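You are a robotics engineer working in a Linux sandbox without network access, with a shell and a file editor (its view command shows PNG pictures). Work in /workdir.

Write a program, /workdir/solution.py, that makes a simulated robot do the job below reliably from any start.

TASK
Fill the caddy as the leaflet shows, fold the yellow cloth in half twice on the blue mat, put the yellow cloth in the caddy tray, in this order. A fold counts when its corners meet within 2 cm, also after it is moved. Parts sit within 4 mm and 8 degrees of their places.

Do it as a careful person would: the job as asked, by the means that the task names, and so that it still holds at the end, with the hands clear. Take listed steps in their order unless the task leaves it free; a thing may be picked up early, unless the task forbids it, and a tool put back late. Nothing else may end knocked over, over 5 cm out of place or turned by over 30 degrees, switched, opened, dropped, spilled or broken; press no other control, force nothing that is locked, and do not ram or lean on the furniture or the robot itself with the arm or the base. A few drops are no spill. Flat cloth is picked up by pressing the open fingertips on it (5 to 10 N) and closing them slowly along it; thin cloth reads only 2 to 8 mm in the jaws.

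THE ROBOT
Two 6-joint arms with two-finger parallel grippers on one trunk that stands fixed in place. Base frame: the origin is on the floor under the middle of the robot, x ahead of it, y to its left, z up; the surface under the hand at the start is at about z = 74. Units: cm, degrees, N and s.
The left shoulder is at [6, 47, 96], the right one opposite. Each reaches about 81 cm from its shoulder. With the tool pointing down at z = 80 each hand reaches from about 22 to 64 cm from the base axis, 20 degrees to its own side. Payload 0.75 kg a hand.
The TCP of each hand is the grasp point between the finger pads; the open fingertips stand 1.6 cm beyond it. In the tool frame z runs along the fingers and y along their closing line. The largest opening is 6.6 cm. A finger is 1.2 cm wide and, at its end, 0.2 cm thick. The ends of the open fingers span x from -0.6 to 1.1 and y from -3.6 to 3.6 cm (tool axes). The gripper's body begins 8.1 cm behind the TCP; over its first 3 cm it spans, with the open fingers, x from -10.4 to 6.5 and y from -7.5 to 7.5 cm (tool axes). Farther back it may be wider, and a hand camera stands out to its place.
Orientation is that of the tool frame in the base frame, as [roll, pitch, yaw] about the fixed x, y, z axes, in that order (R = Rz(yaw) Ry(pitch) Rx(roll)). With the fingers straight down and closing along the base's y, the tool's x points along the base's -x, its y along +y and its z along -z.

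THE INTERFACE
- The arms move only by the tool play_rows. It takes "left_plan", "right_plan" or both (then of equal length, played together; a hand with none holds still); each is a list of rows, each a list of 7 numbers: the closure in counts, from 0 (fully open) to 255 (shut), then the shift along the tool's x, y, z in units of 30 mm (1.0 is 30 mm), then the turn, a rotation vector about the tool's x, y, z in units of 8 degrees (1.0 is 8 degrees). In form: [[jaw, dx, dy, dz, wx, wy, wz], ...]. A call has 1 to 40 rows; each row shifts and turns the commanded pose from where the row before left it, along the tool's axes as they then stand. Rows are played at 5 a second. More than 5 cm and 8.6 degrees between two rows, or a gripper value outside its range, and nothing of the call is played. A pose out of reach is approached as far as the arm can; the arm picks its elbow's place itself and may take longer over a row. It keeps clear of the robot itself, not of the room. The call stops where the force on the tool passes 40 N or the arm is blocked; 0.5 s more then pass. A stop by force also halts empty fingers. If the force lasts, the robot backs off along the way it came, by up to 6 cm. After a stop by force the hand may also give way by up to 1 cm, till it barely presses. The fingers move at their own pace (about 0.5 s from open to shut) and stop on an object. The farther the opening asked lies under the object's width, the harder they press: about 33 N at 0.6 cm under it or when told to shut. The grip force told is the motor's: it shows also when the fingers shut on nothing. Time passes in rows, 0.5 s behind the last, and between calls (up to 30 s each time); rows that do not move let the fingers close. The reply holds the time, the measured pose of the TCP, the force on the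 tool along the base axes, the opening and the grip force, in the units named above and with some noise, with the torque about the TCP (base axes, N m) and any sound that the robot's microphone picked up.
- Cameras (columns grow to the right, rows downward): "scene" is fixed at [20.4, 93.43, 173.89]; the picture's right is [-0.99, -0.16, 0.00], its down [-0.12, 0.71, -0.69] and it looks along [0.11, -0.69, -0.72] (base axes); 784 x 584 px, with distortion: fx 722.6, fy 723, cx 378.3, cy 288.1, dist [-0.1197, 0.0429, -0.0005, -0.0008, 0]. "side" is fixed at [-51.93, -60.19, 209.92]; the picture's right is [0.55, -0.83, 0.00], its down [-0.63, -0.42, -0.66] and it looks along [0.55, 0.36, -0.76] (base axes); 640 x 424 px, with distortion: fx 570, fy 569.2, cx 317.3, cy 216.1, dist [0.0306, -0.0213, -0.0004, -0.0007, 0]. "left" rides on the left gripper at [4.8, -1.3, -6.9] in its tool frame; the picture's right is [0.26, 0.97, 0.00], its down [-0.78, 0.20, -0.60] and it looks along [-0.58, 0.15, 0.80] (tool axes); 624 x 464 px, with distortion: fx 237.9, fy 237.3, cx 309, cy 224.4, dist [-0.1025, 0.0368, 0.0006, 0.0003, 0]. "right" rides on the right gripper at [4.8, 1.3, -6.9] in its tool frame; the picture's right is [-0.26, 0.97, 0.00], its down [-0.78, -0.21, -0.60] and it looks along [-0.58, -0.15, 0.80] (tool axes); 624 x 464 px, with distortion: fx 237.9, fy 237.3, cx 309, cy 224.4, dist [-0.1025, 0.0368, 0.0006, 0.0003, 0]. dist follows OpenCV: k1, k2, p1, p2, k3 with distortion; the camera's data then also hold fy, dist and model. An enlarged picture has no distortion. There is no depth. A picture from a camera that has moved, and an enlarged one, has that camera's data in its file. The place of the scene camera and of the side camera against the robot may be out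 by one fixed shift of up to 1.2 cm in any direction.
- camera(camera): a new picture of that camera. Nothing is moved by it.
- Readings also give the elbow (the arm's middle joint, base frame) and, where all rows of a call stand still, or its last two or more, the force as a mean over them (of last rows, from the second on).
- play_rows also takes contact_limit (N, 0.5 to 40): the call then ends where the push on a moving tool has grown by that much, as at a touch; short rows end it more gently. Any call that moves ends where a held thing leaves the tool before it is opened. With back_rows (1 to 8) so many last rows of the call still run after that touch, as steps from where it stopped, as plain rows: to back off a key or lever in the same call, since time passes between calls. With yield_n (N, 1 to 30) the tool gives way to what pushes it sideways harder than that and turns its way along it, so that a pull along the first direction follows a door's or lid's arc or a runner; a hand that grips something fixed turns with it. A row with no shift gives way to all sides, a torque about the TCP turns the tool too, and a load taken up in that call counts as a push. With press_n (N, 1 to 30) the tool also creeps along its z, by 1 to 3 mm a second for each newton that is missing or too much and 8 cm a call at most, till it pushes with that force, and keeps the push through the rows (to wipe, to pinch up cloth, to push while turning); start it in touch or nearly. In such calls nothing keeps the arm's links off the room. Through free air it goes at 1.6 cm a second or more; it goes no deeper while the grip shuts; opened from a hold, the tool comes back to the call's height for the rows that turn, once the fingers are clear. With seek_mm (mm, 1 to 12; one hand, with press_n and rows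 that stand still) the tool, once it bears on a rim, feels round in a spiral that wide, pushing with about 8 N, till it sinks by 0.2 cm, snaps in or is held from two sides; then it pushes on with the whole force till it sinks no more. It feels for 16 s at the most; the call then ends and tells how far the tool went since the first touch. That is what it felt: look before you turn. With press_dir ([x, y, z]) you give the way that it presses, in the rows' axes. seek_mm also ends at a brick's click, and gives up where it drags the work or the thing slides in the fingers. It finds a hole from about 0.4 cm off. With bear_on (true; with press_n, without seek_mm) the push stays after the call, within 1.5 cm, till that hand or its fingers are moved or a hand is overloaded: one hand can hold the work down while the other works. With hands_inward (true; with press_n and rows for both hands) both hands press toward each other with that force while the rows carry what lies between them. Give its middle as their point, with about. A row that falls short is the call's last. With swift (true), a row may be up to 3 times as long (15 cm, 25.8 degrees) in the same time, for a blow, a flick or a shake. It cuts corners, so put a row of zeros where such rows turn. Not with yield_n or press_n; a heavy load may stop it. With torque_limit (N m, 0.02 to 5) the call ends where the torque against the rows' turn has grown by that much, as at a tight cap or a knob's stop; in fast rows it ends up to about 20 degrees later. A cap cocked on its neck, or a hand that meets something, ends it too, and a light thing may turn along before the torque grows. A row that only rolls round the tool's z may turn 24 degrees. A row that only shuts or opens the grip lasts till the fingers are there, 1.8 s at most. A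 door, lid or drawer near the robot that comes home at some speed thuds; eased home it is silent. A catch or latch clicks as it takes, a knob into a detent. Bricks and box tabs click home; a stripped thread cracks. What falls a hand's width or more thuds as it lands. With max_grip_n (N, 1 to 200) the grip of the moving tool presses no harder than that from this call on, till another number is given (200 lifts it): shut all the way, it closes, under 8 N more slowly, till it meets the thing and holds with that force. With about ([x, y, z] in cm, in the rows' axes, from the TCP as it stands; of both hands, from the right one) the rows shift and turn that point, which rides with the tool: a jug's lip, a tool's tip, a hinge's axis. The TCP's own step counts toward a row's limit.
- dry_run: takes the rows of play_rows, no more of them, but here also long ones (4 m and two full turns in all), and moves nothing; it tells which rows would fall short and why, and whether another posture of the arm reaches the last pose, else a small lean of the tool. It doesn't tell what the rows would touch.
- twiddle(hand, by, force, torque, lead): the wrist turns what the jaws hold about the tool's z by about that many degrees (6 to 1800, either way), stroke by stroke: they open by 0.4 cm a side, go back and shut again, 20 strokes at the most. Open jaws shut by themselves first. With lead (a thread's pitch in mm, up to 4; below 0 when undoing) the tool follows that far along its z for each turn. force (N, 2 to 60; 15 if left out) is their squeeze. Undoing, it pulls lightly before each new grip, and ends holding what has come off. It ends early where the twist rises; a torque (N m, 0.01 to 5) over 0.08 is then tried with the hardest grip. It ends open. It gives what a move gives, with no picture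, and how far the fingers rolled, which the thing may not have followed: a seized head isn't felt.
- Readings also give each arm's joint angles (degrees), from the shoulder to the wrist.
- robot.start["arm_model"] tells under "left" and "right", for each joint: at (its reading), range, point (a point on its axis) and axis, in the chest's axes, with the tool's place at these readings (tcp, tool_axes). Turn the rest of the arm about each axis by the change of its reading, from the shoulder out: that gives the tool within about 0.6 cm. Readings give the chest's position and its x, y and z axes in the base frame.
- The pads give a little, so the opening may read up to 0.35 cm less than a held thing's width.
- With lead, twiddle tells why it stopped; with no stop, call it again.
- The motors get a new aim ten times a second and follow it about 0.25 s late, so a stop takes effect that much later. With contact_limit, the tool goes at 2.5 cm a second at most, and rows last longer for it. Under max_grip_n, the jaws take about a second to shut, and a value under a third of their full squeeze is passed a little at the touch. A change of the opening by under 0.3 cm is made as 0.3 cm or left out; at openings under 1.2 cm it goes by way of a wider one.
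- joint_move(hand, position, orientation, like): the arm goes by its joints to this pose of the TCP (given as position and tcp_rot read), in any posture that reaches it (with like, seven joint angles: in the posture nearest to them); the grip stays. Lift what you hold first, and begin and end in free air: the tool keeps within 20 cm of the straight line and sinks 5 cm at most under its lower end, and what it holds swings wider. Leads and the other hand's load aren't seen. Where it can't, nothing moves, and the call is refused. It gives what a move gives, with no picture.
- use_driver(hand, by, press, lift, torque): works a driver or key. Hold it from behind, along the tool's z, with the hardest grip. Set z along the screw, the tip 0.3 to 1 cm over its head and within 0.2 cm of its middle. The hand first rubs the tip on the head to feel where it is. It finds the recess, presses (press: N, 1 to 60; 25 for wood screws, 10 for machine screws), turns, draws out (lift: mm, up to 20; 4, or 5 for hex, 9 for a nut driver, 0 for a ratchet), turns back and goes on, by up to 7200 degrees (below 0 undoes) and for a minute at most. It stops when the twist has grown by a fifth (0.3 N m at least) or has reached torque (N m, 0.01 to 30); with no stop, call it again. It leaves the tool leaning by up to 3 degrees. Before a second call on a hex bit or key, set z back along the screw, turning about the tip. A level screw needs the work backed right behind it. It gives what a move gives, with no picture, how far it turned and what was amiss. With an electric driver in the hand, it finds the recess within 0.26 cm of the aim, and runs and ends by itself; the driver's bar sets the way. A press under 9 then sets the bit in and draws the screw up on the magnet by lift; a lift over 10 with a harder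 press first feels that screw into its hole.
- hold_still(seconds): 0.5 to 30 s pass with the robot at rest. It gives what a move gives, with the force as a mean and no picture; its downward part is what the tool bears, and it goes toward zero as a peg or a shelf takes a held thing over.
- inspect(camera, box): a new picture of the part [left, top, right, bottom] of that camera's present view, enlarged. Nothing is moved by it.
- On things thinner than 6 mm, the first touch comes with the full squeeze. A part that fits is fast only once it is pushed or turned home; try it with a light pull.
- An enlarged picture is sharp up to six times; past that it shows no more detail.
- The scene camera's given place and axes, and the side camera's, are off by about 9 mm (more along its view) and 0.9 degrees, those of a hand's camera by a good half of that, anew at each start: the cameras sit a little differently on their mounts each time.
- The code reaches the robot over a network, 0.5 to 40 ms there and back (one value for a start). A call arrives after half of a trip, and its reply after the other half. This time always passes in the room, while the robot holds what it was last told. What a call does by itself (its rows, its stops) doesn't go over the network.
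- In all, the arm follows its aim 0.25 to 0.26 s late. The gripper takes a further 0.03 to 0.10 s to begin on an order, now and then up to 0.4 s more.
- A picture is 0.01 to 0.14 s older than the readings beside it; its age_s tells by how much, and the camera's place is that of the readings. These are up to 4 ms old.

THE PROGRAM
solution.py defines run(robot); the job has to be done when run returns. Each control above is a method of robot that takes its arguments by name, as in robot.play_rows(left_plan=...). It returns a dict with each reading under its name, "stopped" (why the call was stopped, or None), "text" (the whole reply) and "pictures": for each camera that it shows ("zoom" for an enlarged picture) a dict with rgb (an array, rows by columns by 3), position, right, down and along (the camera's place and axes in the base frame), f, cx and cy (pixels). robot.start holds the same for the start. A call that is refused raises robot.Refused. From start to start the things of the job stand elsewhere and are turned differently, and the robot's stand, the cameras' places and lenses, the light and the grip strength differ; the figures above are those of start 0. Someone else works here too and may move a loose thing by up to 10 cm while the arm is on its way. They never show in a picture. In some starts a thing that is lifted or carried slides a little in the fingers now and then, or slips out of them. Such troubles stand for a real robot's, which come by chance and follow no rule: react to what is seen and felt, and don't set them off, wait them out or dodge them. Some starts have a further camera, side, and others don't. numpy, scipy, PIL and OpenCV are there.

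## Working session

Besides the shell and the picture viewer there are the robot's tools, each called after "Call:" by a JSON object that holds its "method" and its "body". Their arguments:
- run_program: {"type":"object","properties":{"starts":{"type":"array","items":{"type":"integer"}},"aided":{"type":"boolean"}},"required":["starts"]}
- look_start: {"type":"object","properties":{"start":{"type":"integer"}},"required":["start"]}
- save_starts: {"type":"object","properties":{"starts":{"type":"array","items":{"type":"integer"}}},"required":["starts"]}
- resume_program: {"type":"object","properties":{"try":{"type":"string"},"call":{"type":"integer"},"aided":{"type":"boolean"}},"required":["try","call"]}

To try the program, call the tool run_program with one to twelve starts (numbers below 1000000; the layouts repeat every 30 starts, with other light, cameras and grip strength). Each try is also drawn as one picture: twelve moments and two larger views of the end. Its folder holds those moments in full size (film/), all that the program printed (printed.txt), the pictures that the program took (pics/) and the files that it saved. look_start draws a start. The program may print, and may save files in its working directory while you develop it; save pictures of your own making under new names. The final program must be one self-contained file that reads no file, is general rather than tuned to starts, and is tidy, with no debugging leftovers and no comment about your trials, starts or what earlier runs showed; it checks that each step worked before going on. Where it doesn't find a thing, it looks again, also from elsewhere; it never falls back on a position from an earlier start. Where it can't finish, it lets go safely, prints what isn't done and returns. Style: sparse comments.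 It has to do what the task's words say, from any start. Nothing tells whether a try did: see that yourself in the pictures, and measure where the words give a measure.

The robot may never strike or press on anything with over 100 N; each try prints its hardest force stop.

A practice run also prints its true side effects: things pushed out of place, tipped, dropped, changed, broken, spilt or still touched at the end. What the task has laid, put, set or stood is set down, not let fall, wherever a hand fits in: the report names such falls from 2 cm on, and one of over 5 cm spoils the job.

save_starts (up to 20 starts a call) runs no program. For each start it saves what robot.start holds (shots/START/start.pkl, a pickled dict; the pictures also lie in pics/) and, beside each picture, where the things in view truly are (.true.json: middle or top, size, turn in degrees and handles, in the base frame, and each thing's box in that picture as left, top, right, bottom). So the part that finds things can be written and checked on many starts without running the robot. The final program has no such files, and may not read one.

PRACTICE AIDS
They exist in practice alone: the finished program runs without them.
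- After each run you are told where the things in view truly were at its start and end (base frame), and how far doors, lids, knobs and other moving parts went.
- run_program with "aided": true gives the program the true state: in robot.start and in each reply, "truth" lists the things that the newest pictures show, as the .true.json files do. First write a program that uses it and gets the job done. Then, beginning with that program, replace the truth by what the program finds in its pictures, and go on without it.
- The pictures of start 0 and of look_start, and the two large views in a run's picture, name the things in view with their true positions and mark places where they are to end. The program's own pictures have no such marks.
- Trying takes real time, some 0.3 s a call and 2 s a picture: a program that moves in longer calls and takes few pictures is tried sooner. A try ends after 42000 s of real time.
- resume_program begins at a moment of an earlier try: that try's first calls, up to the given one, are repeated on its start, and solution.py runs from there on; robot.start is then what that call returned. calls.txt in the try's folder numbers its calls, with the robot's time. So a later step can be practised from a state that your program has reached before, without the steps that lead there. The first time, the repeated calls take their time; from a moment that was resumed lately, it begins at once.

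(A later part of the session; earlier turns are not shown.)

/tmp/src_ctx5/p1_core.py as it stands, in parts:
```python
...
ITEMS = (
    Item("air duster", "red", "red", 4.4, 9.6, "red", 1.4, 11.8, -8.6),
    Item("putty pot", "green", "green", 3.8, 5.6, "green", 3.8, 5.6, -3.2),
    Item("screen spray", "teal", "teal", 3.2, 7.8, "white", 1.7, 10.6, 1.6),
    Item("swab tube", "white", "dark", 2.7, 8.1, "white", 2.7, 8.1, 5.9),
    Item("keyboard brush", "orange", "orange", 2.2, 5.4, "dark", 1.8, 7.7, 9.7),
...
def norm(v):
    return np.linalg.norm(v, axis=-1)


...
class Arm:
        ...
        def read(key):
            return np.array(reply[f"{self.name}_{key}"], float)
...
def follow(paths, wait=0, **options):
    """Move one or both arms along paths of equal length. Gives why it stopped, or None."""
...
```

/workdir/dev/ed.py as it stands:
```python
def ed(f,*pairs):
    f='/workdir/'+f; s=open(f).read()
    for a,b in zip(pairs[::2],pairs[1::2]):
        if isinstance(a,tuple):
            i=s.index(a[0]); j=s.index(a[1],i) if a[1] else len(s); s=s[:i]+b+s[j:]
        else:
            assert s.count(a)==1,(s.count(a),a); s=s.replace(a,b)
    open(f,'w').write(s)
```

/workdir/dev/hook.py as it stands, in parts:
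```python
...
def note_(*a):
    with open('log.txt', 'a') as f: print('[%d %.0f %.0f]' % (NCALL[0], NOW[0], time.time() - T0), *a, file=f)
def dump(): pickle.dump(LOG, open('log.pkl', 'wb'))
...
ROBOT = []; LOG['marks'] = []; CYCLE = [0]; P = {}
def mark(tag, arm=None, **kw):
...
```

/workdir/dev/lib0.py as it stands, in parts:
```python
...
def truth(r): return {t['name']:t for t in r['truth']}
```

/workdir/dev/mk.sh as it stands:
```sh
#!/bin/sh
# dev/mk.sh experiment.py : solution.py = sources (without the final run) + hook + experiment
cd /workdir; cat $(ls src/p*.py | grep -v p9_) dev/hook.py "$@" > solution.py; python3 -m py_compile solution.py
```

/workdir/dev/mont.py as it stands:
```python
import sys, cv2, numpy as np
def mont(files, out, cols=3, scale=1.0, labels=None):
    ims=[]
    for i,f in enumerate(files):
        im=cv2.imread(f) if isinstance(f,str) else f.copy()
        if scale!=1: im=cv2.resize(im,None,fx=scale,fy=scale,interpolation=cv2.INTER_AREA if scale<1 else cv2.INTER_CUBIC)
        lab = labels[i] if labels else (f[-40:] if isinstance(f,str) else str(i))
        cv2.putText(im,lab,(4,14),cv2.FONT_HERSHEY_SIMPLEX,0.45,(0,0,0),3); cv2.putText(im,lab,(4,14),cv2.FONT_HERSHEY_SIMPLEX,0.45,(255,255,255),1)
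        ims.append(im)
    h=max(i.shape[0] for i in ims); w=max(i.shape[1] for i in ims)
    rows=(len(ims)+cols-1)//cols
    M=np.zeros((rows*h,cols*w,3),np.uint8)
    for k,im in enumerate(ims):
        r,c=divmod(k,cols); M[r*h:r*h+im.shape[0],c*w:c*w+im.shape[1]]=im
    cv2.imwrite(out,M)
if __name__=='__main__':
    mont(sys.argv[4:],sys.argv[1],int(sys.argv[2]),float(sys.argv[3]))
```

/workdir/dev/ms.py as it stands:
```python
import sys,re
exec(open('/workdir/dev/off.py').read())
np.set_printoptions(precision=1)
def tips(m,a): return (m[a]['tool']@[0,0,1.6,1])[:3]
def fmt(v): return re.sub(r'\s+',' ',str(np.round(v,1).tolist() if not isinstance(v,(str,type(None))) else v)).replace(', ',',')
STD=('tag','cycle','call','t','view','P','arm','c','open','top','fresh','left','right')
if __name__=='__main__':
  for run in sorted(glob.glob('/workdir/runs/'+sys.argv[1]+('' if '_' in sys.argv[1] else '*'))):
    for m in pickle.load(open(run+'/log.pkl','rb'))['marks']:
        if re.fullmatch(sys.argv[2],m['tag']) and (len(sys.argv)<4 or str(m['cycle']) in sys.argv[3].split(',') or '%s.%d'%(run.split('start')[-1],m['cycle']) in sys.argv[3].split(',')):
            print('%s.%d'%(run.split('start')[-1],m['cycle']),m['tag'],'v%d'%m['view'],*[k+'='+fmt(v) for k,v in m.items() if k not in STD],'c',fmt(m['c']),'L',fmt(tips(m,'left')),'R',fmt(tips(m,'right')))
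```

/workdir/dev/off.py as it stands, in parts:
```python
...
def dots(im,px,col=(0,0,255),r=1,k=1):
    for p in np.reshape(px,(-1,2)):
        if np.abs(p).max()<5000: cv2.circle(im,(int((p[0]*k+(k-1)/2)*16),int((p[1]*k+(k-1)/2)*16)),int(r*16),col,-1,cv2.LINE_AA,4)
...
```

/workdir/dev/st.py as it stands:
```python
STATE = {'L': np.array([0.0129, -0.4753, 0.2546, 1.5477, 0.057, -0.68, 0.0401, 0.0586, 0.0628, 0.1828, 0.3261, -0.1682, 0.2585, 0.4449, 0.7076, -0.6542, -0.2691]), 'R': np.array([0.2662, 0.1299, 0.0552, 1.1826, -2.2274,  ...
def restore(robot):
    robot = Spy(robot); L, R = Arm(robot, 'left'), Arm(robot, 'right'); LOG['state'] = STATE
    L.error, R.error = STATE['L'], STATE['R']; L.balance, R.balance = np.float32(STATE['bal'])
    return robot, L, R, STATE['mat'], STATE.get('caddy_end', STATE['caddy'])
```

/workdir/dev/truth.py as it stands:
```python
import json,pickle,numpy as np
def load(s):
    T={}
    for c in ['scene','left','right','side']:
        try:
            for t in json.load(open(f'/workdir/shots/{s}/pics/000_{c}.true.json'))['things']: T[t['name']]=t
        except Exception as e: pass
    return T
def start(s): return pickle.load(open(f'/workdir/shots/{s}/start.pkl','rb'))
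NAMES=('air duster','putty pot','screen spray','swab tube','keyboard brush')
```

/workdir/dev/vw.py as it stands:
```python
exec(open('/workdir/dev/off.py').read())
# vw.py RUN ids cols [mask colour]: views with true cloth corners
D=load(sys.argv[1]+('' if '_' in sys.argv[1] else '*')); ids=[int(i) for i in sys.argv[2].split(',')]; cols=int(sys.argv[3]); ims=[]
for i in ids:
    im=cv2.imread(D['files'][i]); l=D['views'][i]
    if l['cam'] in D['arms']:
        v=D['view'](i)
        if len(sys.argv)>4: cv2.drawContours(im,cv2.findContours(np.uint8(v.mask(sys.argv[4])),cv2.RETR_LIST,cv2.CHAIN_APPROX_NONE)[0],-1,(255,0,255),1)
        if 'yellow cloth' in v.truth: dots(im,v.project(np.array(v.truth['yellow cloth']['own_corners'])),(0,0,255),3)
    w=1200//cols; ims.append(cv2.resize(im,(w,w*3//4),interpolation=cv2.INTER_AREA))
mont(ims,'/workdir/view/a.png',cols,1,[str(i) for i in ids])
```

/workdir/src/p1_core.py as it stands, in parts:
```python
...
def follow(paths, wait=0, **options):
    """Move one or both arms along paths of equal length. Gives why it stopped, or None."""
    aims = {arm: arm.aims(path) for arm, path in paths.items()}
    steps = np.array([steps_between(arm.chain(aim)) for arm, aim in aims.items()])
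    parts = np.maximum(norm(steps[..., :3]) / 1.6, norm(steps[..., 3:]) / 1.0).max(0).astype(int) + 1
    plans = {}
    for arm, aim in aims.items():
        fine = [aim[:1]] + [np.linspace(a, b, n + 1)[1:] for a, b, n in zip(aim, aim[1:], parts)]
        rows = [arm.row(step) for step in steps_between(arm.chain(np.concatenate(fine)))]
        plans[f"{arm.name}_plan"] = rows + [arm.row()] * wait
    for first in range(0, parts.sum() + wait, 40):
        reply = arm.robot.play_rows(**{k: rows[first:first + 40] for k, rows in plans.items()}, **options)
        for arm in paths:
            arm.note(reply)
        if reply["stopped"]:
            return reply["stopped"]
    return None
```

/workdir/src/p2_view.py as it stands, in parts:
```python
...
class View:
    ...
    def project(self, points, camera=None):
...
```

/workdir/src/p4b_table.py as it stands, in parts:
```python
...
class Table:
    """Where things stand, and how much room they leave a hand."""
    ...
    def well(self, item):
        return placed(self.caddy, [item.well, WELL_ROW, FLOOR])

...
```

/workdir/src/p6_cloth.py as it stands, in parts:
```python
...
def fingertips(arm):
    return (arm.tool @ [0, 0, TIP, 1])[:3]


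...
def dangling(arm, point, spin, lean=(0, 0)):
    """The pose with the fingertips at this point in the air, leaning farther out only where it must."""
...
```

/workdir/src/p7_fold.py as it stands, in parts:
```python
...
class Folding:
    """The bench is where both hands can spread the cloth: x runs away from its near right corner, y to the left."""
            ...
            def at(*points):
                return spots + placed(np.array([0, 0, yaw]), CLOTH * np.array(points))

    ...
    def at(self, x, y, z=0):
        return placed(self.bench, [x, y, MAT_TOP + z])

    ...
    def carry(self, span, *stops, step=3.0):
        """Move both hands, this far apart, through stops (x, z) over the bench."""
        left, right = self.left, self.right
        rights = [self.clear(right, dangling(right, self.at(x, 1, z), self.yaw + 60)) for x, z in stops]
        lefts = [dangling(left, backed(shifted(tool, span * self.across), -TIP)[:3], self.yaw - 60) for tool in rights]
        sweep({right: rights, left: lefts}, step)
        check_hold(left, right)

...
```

View /workdir/view/a.png

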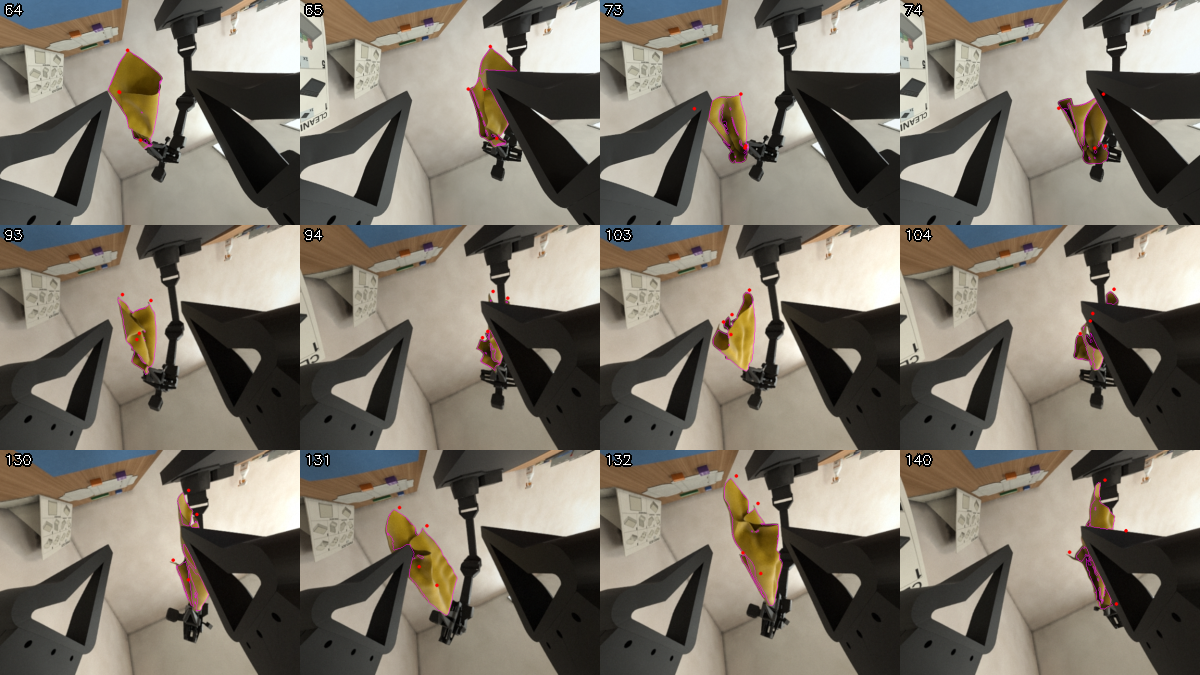

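```bash
cd /workdir && python3 dev/ms.py 032 'hung|corners' 16.4,16.6,16.7,2.1,2.9 | grep -A1 hung | grep -v "^--" | sed 's/ L \[.*//' | cut -c1-230;  python3 dev/ms.py 032 'hover|pinched|hung2|lower|placed|strip|draped|over|down|square' 16.8,2.2 | cut -c1-260; sed -i 's/ims.append(crop(cv2.imread(D\[.files.\]\[m\[.view.\]\]),w))/ims.append(crop(marked(D,m["view"]),w))/' dev/tg.py; cat >> dev/off.py <<'E'
def marked(D,i):
    im=cv2.imread(D['files'][i])
    if D['views'][i]['cam'] in D['arms']:
        v=D['view'](i)
        if 'yellow cloth' in v.truth: dots(im,v.project(np.array(v.truth['yellow cloth']['own_corners'])),(0,0,255),2.5)
    return im
E
python3 dev/tg.py 032 'hung|corners' 6 16.4,16.6,16.7,2.1,2.9; cp view/a.png view/b.png; python3 dev/tg.py 032 'hung2|lower|strip|over|square' 6 16.8;  python3 -c "
import cv2,numpy as np
cv2.imwrite('view/a.png',np.vstack([cv2.imread('view/b.png'),cv2.imread('view/a.png')]))"
```

```text
16.4 hung v116 c [[24.6,3.3,107.0],[25.8,26.5,101.2],[29.6,26.2,82.7],[26.9,10.9,82.4]]
16.4 corners v117 corners=[[38.9,9.3],[48.4,31.8]] angles=[[142.7,108.5],[123.0,98.3]] width=24.4 area=516.2 c [[63.3,0.6,74.3],[62.3,22.1,76.7],[46.0,28.7,74.3],[39.3,10.9,74.3]]
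16.6 hung v139 c [[23.8,3.8,104.0],[26.4,20.4,100.5],[31.5,26.9,80.9],[24.3,8.8,84.3]]
16.6 corners v140 corners=[[40.7,4.0],[41.6,28.7]] angles=[[146.4,116.3],[136.0,99.4]] width=24.7 area=559.6 c [[62.7,0.6,74.3],[66.0,14.0,75.4],[40.2,25.6,74.3],[40.9,6.4,75.3]]
16.7 hung v157 c [[28.2,1.0,82.7],[23.5,27.7,78.7],[27.6,27.4,105.9],[25.6,3.2,104.4]]
16.7 corners v158 corners=[[37.7,3.6],[37.6,27.7]] angles=[[122.9,106.4],[130.1,96.6]] width=24.1 area=667.6 c [[37.9,-0.9,74.4],[37.4,27.7,75.1],[65.3,24.6,74.3],[60.3,1.1,75.0]]
2.1 hung v74 c [[19.4,7.6,107.2],[18.6,24.7,101.2],[19.5,24.6,78.1],[19.4,7.5,80.4]]
2.1 corners v75 corners=[[32.0,7.8],[33.7,30.9]] angles=[[115.9,107.3],[104.5,97.4]] width=23.2 area=595.8 c [[57.2,3.5,76.7],[55.5,24.4,74.3],[31.1,25.7,74.3],[31.0,7.6,74.3]]
2.9 hung v159 c [[18.8,6.4,103.9],[18.6,32.2,106.0],[20.6,32.8,78.5],[19.5,7.1,82.0]]
2.9 corners v160 corners=[[34.3,9.0],[33.1,29.7]] angles=[[135.7,116.7],[125.8,108.3]] width=20.7 area=556.4 c [[54.4,5.3,74.3],[59.2,30.5,74.5],[32.6,28.3,74.3],[34.6,9.5,74.3]]
16.8 hover v165 corner=[37.7,-0.7] moved=[0.0,-0.1] c [[37.9,-0.9,74.4],[37.4,27.7,75.1],[65.3,24.6,74.3],[60.3,1.1,75.0]] L [38.6,26.8,81.3] R [38.5,0.1,81.1]
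16.8 pinched v167 c [[38.6,-0.1,76.0],[36.9,27.2,75.2],[65.3,24.7,74.4],[60.5,0.0,75.2]] L [38.6,26.8,81.3] R [38.6,1.1,75.9]
16.8 hover v168 corner=[37.5,27.8] moved=[-0.6,-0.8] c [[38.6,-0.1,76.0],[36.9,27.2,75.2],[65.3,24.7,74.4],[60.5,0.0,75.2]] L [38.6,26.8,81.3] R [38.6,1.1,75.9]
16.8 pinched v170 c [[38.6,-0.1,76.0],[37.3,25.7,77.5],[64.5,27.1,74.8],[60.6,0.0,75.1]] L [37.7,25.3,76.4] R [38.6,1.1,75.9]
16.8 hung2 v172 c [[28.6,5.6,105.1],[31.6,31.9,106.6],[37.8,29.5,79.5],[35.0,2.9,83.6]] L [31.7,31.4,105.5] R [28.9,6.6,105.4]
16.8 lower v173 corner=[38.0,1.5] angle=123.8 c [[38.4,4.9,81.5],[41.1,31.2,82.6],[37.3,30.2,74.6],[39.6,2.2,74.5]] L [41.2,30.6,81.4] R [38.7,5.9,81.6]
16.8 lower v174 corner=[37.4,30.1] angle=93.2 c [[38.4,4.9,81.5],[41.1,31.2,82.6],[37.3,30.2,74.6],[39.6,2.2,74.5]] L [41.2,30.6,81.4] R [38.7,5.9,81.6]
16.8 placed v175 grips=[[38.7,2.6],[37.8,28.3]] c [[38.3,1.4,74.5],[37.6,28.8,76.1],[37.3,30.2,74.7],[39.0,1.8,74.2]] L [37.7,28.2,74.9] R [38.6,2.4,74.6]
16.8 strip v179 ends=[[36.3,0.8],[34.7,29.3]] yaw=0.0 size=[15.8,30.2] area=412.4 middle=[42.5,15.9] c [[36.5,1.5,75.7],[34.6,28.6,76.0],[37.2,30.2,74.3],[39.1,1.7,74.4]] L [42.8,10.9,95.8] R [32.0,-28.0,95.9]
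16.8 pinched v181 c [[36.0,4.1,75.9],[34.9,26.7,75.2],[37.6,28.4,74.3],[38.8,3.9,74.5]] L [42.6,15.4,76.0] R [32.0,-28.0,95.9]
16.8 draped v182 c [[36.7,13.0,75.8],[36.4,17.1,76.3],[39.9,26.9,74.3],[42.4,6.9,74.3]] L [42.2,15.8,89.2] R [32.0,-28.0,95.9]
16.8 over v184 c [[40.5,29.8,74.3],[41.1,36.0,74.8],[39.5,39.8,74.4],[49.6,24.1,74.3]] L [44.9,33.9,87.7] R [32.0,-28.0,95.9]
16.8 down v185 crease=[44.8,12.7] c [[41.1,27.5,75.0],[39.4,28.2,76.1],[48.8,37.1,74.3],[49.2,21.5,74.4]] L [45.3,15.5,75.8] R [32.0,-28.0,95.9]
16.8 square v186 yaw=-4.7 size=[12.6,23.3] area=198.1 crease=[43.9,13.2] lean=[42,12] c [[41.1,27.4,75.0],[39.3,28.1,75.8],[48.9,37.2,74.3],[49.2,21.3,74.4]] L [47.2,18.3,91.4] R [32.0,-28.0,95.9]
2.2 hover v80 corner=[32.1,7.7] moved=[-0.1,0.0] c [[57.2,3.5,76.7],[55.5,24.4,74.3],[31.1,25.7,74.3],[31.0,7.6,74.3]] L [34.6,29.6,81.1] R [32.9,8.4,80.9]
2.2 pinched v82 c [[57.8,3.4,75.9],[55.3,24.5,74.3],[30.7,24.4,74.3],[31.7,9.4,78.8]] L [34.6,29.6,81.1] R [33.0,9.7,76.4]
2.2 hover v83 corner=[33.7,30.7] moved=[-0.7,-1.6] c [[57.8,3.4,75.9],[55.3,24.5,74.3],[30.7,24.4,74.3],[31.7,9.4,78.8]] L [34.6,29.6,81.1] R [33.0,9.7,76.4]
2.2 pinched v85 c [[57.9,3.4,75.8],[54.7,24.8,74.3],[31.4,23.9,77.2],[31.7,9.4,78.9]] L [34.1,26.8,77.0] R [33.0,9.7,76.4]
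2.2 hung2 v87 c [[29.9,5.5,82.9],[29.1,31.8,79.6],[20.4,34.0,105.6],[22.2,8.8,107.7]] L [24.0,33.7,105.7] R [23.6,10.1,105.6]
2.2 lower v88 corner=[31.4,13.4] angle=179.5 c [[36.2,8.4,74.3],[31.4,31.1,74.4],[31.5,33.9,80.7],[32.1,9.7,85.5]] L [34.9,35.0,82.0] R [33.5,11.0,83.5]
2.2 lower v89 corner=[30.0,32.5] angle=127.9 c [[36.2,8.4,74.3],[31.4,31.1,74.4],[31.5,33.9,80.7],[32.1,9.7,85.5]] L [34.9,35.0,82.0] R [33.5,11.0,83.5]
15
6
```

View /workdir/view/a.png

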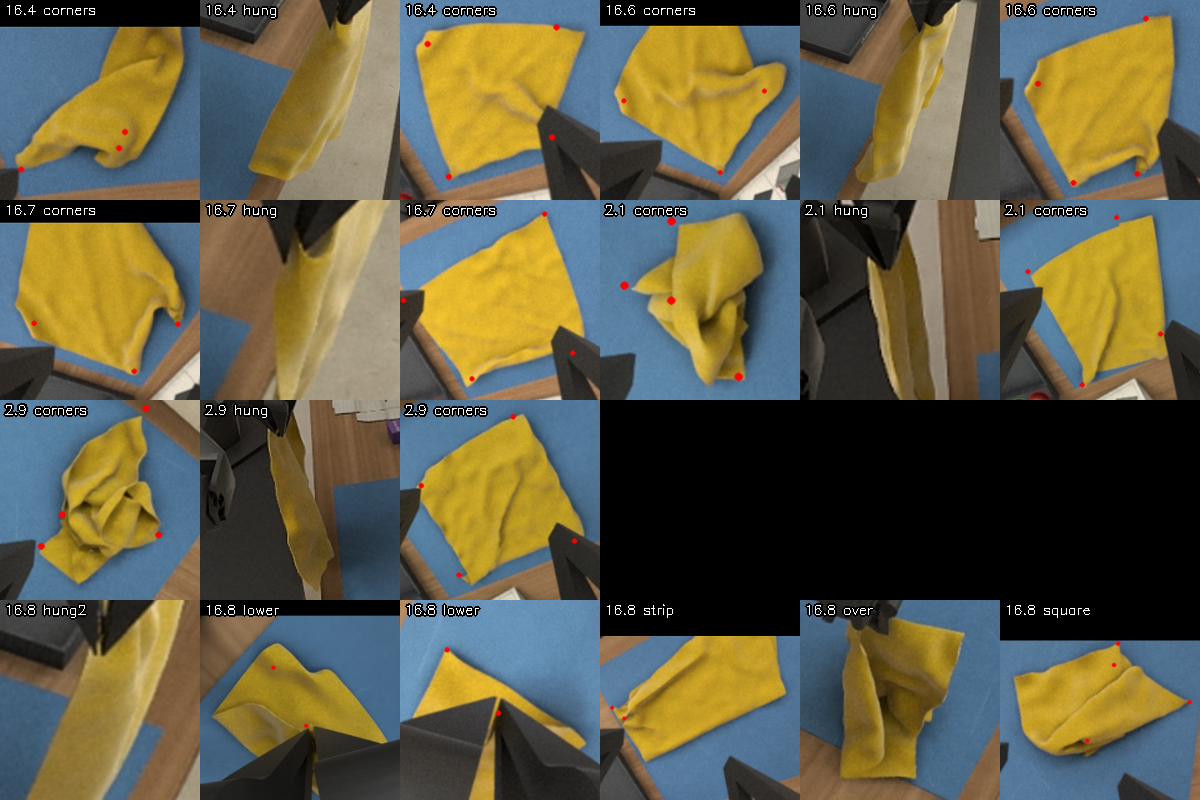

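```bash
cd /workdir
python3 - <<'E'
exec(open('/workdir/dev/ed.py').read())
ed('src/p1_core.py','''    parts = np.maximum(norm(steps[..., :3]) / 1.6, norm(steps[..., 3:]) / 1.0).max(0).astype(int) + 1
''','''    sizes = np.maximum(norm(steps[..., :3]) / 1.6, norm(steps[..., 3:])) / (3 if options.get("swift") else 1)
    parts = sizes.max(0).astype(int) + 1
''')
E
python3 dev/state.py '031*' > dev/st.py; cat > dev/rs.py <<'E'
import traceback
def setup(robot):
    robot, L, R, mat, caddy = restore(robot); ROBOT[:] = robot, L, R
    T = Table.__new__(Table); T.left, T.right, T.mat, T.caddy, T.spots = L, R, mat, caddy, {}
    T.spots = {i: T.well(i) for i in ITEMS}
    for a in (L, R): a.opening = 0.0 if a.gap < 1 else float(a.gap)
    return Folding(T), L, R
def run(robot):
    try: go(*setup(robot))
    except Exception: print(traceback.format_exc()[-500:])
    finally: dump(); print('t', NOW[0], round(time.time() - T0))
E
cat > dev/y2.py <<'E'
SHOTS = {'hung', 'waited', 'flick', 'wave', 'mid', 'flung'}
def go(F, L, R):
    def fast(*stops, span=24, wait=3):
        r = follow({a: [dangling(a, F.at(x, 1 + y, z), F.yaw - 60 * a.side) for x, z in stops] for a, y in ((R, 0), (L, span))}, wait=wait, swift=True)
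        note_(r, L.gap, R.gap)
    F.carry(24, (6, 42)); mark('hung')
    L.robot.hold_still(seconds=10); mark('waited')
    for n in range(2):
        fast(*[(6, 32), (6, 44)] * 3); mark('flick')
    for n in range(2):
        fast(*[(0, 42), (12, 42)] * 3, (6, 42), wait=8); mark('wave')
    fast((16, 38), (20, 38), (6, 38), (-6, 38), wait=0); mark('mid')
    fast((-6, 38), wait=8); mark('wave')
    fast((-6, 32), wait=4)
    fast((6, 29), (18, 20), (26, 9), (28, 3)); mark('flung')
E
dev/mk.sh dev/st.py dev/rs.py dev/y2.py
```

```text
(no output)
```

Call:
{"method": "resume_program", "body": {"try": "031_start3", "call": 212, "aided": true}}

```text
start 3: the program ran to its end; ended at 369 s after 19 calls; force stops 0; side effects: screen cloth is still touched; picture: runs/033_start3/film.png
truly, at the start (base frame, cm): air duster middle [35.4, -9.6, 79.9], turned -48.0 degrees; putty pot middle [40.9, -32.1, 76.8], turned 31.0 degrees; screen spray middle [34.1, -31.0, 79.3], turned 139.0 degrees; swab tube middle [34.9, -16.8, 78.0], turned 86.0 degrees; keyboard brush middle [39.1, -23.8, 77.8], turned 15.0 degrees; yellow cloth middle [51.5, 12.3, 76.4], its own corners [[41.8, 14.9, 74.8], [46.1, 10.9, 74.3], [57.7, 3.2, 74.4], [49.9, 22.2, 74.3]], 22% lying open; blue mat top [48.1, 19.7, 74.2], turned -87.0 degrees; caddy tray top [52.1, -15.1, 74.4], turned -87.0 degrees; caddy middle [55.1, -14.9, 75.5], turned -87.0 degrees
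truly, at the end (base frame, cm): air duster middle [64.0, -6.5, 80.3], turned -86.0 degrees; putty pot middle [64.1, -11.9, 77.2], turned -31.0 degrees; screen spray middle [64.3, -16.7, 79.7], turned 141.0 degrees; swab tube middle [64.6, -21.2, 78.4], turned 95.0 degrees; keyboard brush middle [64.6, -25.0, 78.2], turned -84.0 degrees; yellow cloth middle [55.7, 17.2, 75.5], its own corners [[60.1, 29.7, 75.5], [56.0, 26.1, 74.3], [45.6, 3.0, 74.7], [58.4, 2.8, 78.9]], 44% lying open; blue mat top [48.1, 19.7, 74.2], turned -87.0 degrees; caddy tray top [50.9, -15.7, 74.4], turned -88.0 degrees; caddy middle [53.9, -15.6, 75.5], turned -88.0 degrees; leaflet middle [83.2, 5.2, 87.3], turned -91.0 degrees; paste carton middle [52.5, 54.0, 75.1], turned -3.0 degrees; fan carton middle [40.6, 52.8, 75.2], turned -80.0 degrees; white spares box right back ear middle [54.7, 62.4, 74.1], turned to 0.0 degrees (shut 90.0, open 0.0); white spares box right lid wing middle [64.0, 63.9, 74.1], turned to 0.0 degrees (shut 90.0, open 0.0); white spares box right side middle [45.2, 61.8, 74.1], turned to 0.0 degrees (shut 90.0, open 0.0); white spares box right front ear middle [35.4, 61.2, 74.1], turned to -0.0 degrees (shut 90.0, open 0.0)
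truly, parts that move: white spares box right front ear turns from 90 (shut) to 0 (open) degrees: -0 at the start, -0 to -0 on the way, -0 at the end; white spares box right side turns from 90 (shut) to 0 (open) degrees: 0 at the start, 0 to 0 on the way, 0 at the end; white spares box right back ear turns from 90 (shut) to 0 (open) degrees: 0 at the start, 0 to 0 on the way, 0 at the end; white spares box right lid wing turns from 90 (shut) to 0 (open) degrees: 0 at the start, 0 to 0 on the way, 0 at the end; white spares box inner wall turns from 90 (shut) to 0 (open) degrees: 0 at the start, 0 to 0 on the way, 0 at the end; white spares box wall top turns from 90 (shut) to 0 (open) degrees: -0 at the start, -0 to -0 on the way, -0 at the end; white spares box front wall turns from 90 (shut) to 0 (open) degrees: -0 at the start, -0 to -0 on the way, -0 at the end; white spares box back wall turns from 90 (shut) to 0 (open) degrees: -0 at the start, -0 to -0 on the way, -0 at the end
t 368.6 451
```

```bash
cd /workdir && python3 dev/ms.py 033 '.*'; grep STOP runs/033*/log.txt; python3 dev/tg.py 033 '.*' 5
```

```text
3.0 hung v0 c [[37.5,29.3,115.0],[41.9,29.2,94.5],[40.6,1.4,94.9],[37.1,1.2,116.6]] L [38.2,27.6,116.3] R [38.0,3.2,117.0]
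3.0 waited v1 c [[37.5,29.3,115.0],[41.5,28.8,94.4],[38.1,1.3,94.8],[37.1,1.2,116.6]] L [38.2,27.6,116.3] R [38.0,3.2,117.0]
3.0 flick v2 c [[37.5,30.0,116.8],[40.4,30.0,96.3],[35.4,2.6,95.9],[37.2,2.1,117.7]] L [38.1,28.3,118.2] R [38.1,4.1,118.2]
3.0 flick v3 c [[38.0,29.3,116.8],[41.0,29.2,96.3],[35.9,1.8,96.0],[37.7,1.5,117.8]] L [38.5,27.5,118.2] R [38.5,3.6,118.3]
3.0 wave v4 c [[37.4,29.4,115.4],[39.2,31.2,94.4],[35.8,2.9,93.5],[37.1,2.1,115.5]] L [38.0,27.6,116.7] R [38.0,4.1,115.9]
3.0 wave v5 c [[37.7,29.2,113.7],[39.3,28.0,92.8],[35.4,-0.4,95.2],[36.6,0.6,117.0]] L [38.4,27.4,115.0] R [37.4,2.6,117.4]
3.0 mid v6 c [[25.6,30.1,111.1],[30.1,31.8,90.9],[25.0,4.5,88.2],[26.5,2.8,111.0]] L [26.1,28.3,112.4] R [27.4,4.9,110.7]
3.0 wave v7 c [[25.6,29.4,110.5],[25.9,30.2,89.5],[22.6,1.8,90.1],[25.4,1.7,112.5]] L [26.2,27.7,111.9] R [26.2,3.8,112.3]
3.0 flung v8 c [[60.1,29.7,75.5],[56.0,26.1,74.3],[45.6,3.0,74.7],[58.4,2.8,78.9]] L [60.5,27.7,76.7] R [59.3,4.6,79.3]
9
```

View /workdir/view/a.png

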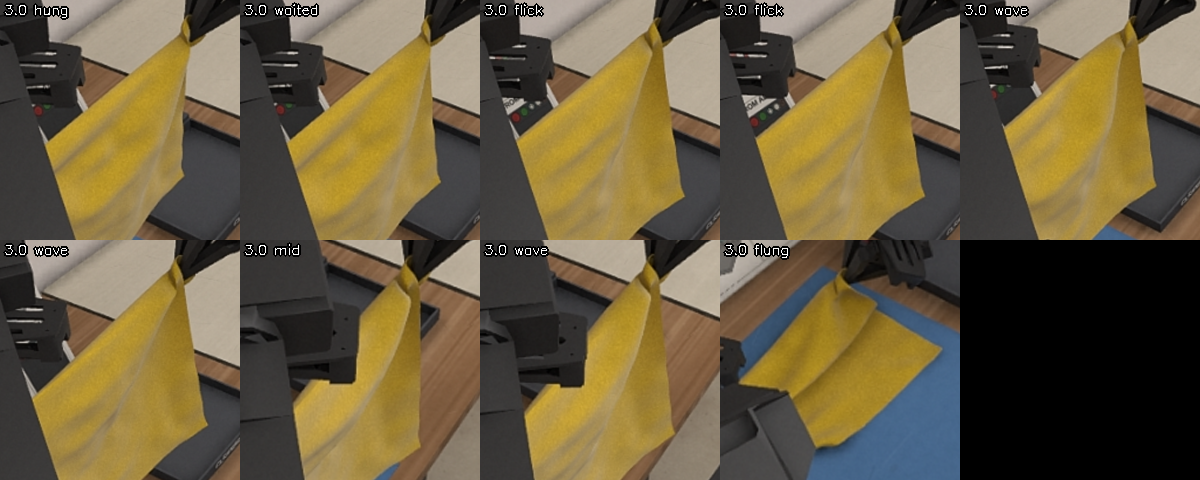

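```bash
cd /workdir && cat > dev/y2.py <<'E'
SHOTS = {'hung', 'laid'}
def go(F, L, R):
    def fast(*stops, span=24, wait=3):
        r = follow({a: [dangling(a, F.at(x, 1 + y, z), F.yaw - 80 * a.side) for x, z in stops] for a, y in ((R, 0), (L, span))}, wait=wait, swift=True)
    H = 22.5
    for v in (10, 7, 4.5, 2):
        for way in (1, -1):
            x0 = 12 - 13 * way
            fast(*np.linspace((x0, 3), (x0, H + 3), 8)[1:] if fingertips(L)[2] < 85 else [(x0, H + 3)], (x0, H), wait=5); mark('hung', v=v, way=way)
            pts = np.array([(0, H), (9, H - 4), (18, 10), (26, 3)]); s = np.r_[0, np.cumsum(norm(np.diff(pts, axis=0)))]
            t = np.r_[np.arange(v, s[2] + 1, v)]; t = np.r_[t, np.arange(t[-1] + 4, s[-1], 4), s[-1]]
            fast(*[(x0 + way * np.interp(k, s, pts[:, 0]), np.interp(k, s, pts[:, 1])) for k in t]); mark('laid')
E
dev/mk.sh dev/st.py dev/rs.py dev/y2.py
```

```text
(no output)
```

Call:
{"method": "resume_program", "body": {"try": "031_start3", "call": 212, "aided": true}}

```text
start 3: the program ran to its end; ended at 382 s after 32 calls; force stops 0; side effects: screen cloth is still touched; picture: runs/034_start3/film.png
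truly, at the start (base frame, cm): air duster middle [35.4, -9.6, 79.9], turned -48.0 degrees; putty pot middle [40.9, -32.1, 76.8], turned 31.0 degrees; screen spray middle [34.1, -31.0, 79.3], turned 139.0 degrees; swab tube middle [34.9, -16.8, 78.0], turned 86.0 degrees; keyboard brush middle [39.1, -23.8, 77.8], turned 15.0 degrees; yellow cloth middle [51.5, 12.3, 76.4], its own corners [[41.8, 14.9, 74.8], [46.1, 10.9, 74.3], [57.7, 3.2, 74.4], [49.9, 22.2, 74.3]], 22% lying open; blue mat top [48.1, 19.7, 74.2], turned -87.0 degrees; caddy tray top [52.1, -15.1, 74.4], turned -87.0 degrees; caddy middle [55.1, -14.9, 75.5], turned -87.0 degrees
truly, at the end (base frame, cm): air duster middle [64.0, -6.5, 80.3], turned -86.0 degrees; putty pot middle [64.1, -11.9, 77.2], turned -31.0 degrees; screen spray middle [64.3, -16.7, 79.7], turned 141.0 degrees; swab tube middle [64.6, -21.2, 78.4], turned 95.0 degrees; keyboard brush middle [64.6, -25.0, 78.2], turned -84.0 degrees; yellow cloth middle [39.0, 17.5, 75.2], its own corners [[31.9, 30.8, 76.7], [52.4, 30.6, 76.5], [51.7, 2.0, 74.3], [31.8, 2.1, 77.8]], 75% lying open; blue mat top [48.1, 19.7, 74.2], turned -87.0 degrees; caddy tray top [50.9, -15.7, 74.4], turned -88.0 degrees; fan carton middle [40.6, 52.8, 75.2], turned -80.0 degrees; caddy middle [53.9, -15.6, 75.5], turned -88.0 degrees; paste carton middle [52.5, 54.0, 75.1], turned -3.0 degrees; white spares box right side middle [45.2, 61.8, 74.1], turned to 0.0 degrees (shut 90.0, open 0.0); white spares box right back ear middle [54.7, 62.4, 74.1], turned to 0.0 degrees (shut 90.0, open 0.0)
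truly, parts that move: white spares box right side turns from 90 (shut) to 0 (open) degrees: 0 at the start, 0 to 0 on the way, 0 at the end; white spares box right back ear turns from 90 (shut) to 0 (open) degrees: 0 at the start, 0 to 0 on the way, 0 at the end; white spares box right lid wing turns from 90 (shut) to 0 (open) degrees: 0 at the start, 0 to 0 on the way, 0 at the end
t 381.9 132
```

```bash
cd /workdir && python3 dev/ms.py 034 '.*' | sed 's/ L \[.*//'; grep STOP runs/034*/log.txt; python3 dev/tg.py 034 'laid' 4
```

```text
3.0 hung v0 v=10 way=1 c [[30.8,29.6,95.5],[35.6,29.0,75.4],[32.7,1.9,75.4],[30.9,1.5,98.3]]
3.0 laid v1 c [[56.6,29.8,75.4],[42.3,30.2,74.3],[33.8,3.7,74.6],[56.5,1.9,77.0]]
3.0 hung v2 v=10 way=-1 c [[57.2,30.1,95.0],[61.9,29.8,75.8],[58.2,2.9,74.3],[57.0,1.8,95.7]]
3.0 laid v3 c [[32.0,30.5,76.7],[52.5,31.3,75.5],[52.1,2.3,74.3],[31.7,2.1,78.7]]
3.0 hung v4 v=7 way=1 c [[31.0,29.5,94.6],[33.3,28.6,74.7],[30.1,1.8,74.3],[30.8,1.3,96.9]]
3.0 laid v5 c [[56.9,29.9,75.6],[40.6,29.5,74.3],[34.3,3.8,74.7],[57.8,2.2,78.4]]
3.0 hung v6 v=7 way=-1 c [[57.0,30.1,95.2],[60.5,30.3,74.4],[52.2,5.0,74.4],[56.8,2.1,93.7]]
3.0 laid v7 c [[31.8,30.6,76.7],[52.5,30.9,76.0],[52.1,2.1,74.3],[31.9,2.0,78.4]]
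3.0 hung v8 v=4.5 way=1 c [[31.3,29.7,94.9],[34.2,30.5,74.3],[31.1,2.5,74.3],[30.8,1.6,96.5]]
3.0 laid v9 c [[56.4,30.0,75.5],[40.3,29.6,74.3],[33.5,4.0,74.5],[57.6,1.9,77.7]]
3.0 hung v10 v=4.5 way=-1 c [[57.2,30.1,94.8],[61.0,29.5,74.3],[55.3,2.9,74.3],[56.8,1.9,95.2]]
3.0 laid v11 c [[31.9,30.6,76.6],[52.5,30.3,76.4],[51.7,1.7,74.3],[31.7,1.8,77.7]]
3.0 hung v12 v=2 way=1 c [[31.1,30.0,95.0],[34.3,29.1,74.3],[29.8,2.1,74.4],[31.0,1.6,96.8]]
3.0 laid v13 c [[56.8,30.1,75.7],[40.6,30.0,74.3],[33.1,4.7,74.5],[57.7,2.2,78.3]]
3.0 hung v14 v=2 way=-1 c [[57.2,29.8,95.0],[60.3,29.5,74.3],[52.7,3.4,74.3],[57.0,1.7,94.4]]
3.0 laid v15 c [[31.9,30.8,76.7],[52.4,30.6,76.5],[51.7,2.0,74.3],[31.8,2.1,77.8]]
8
```

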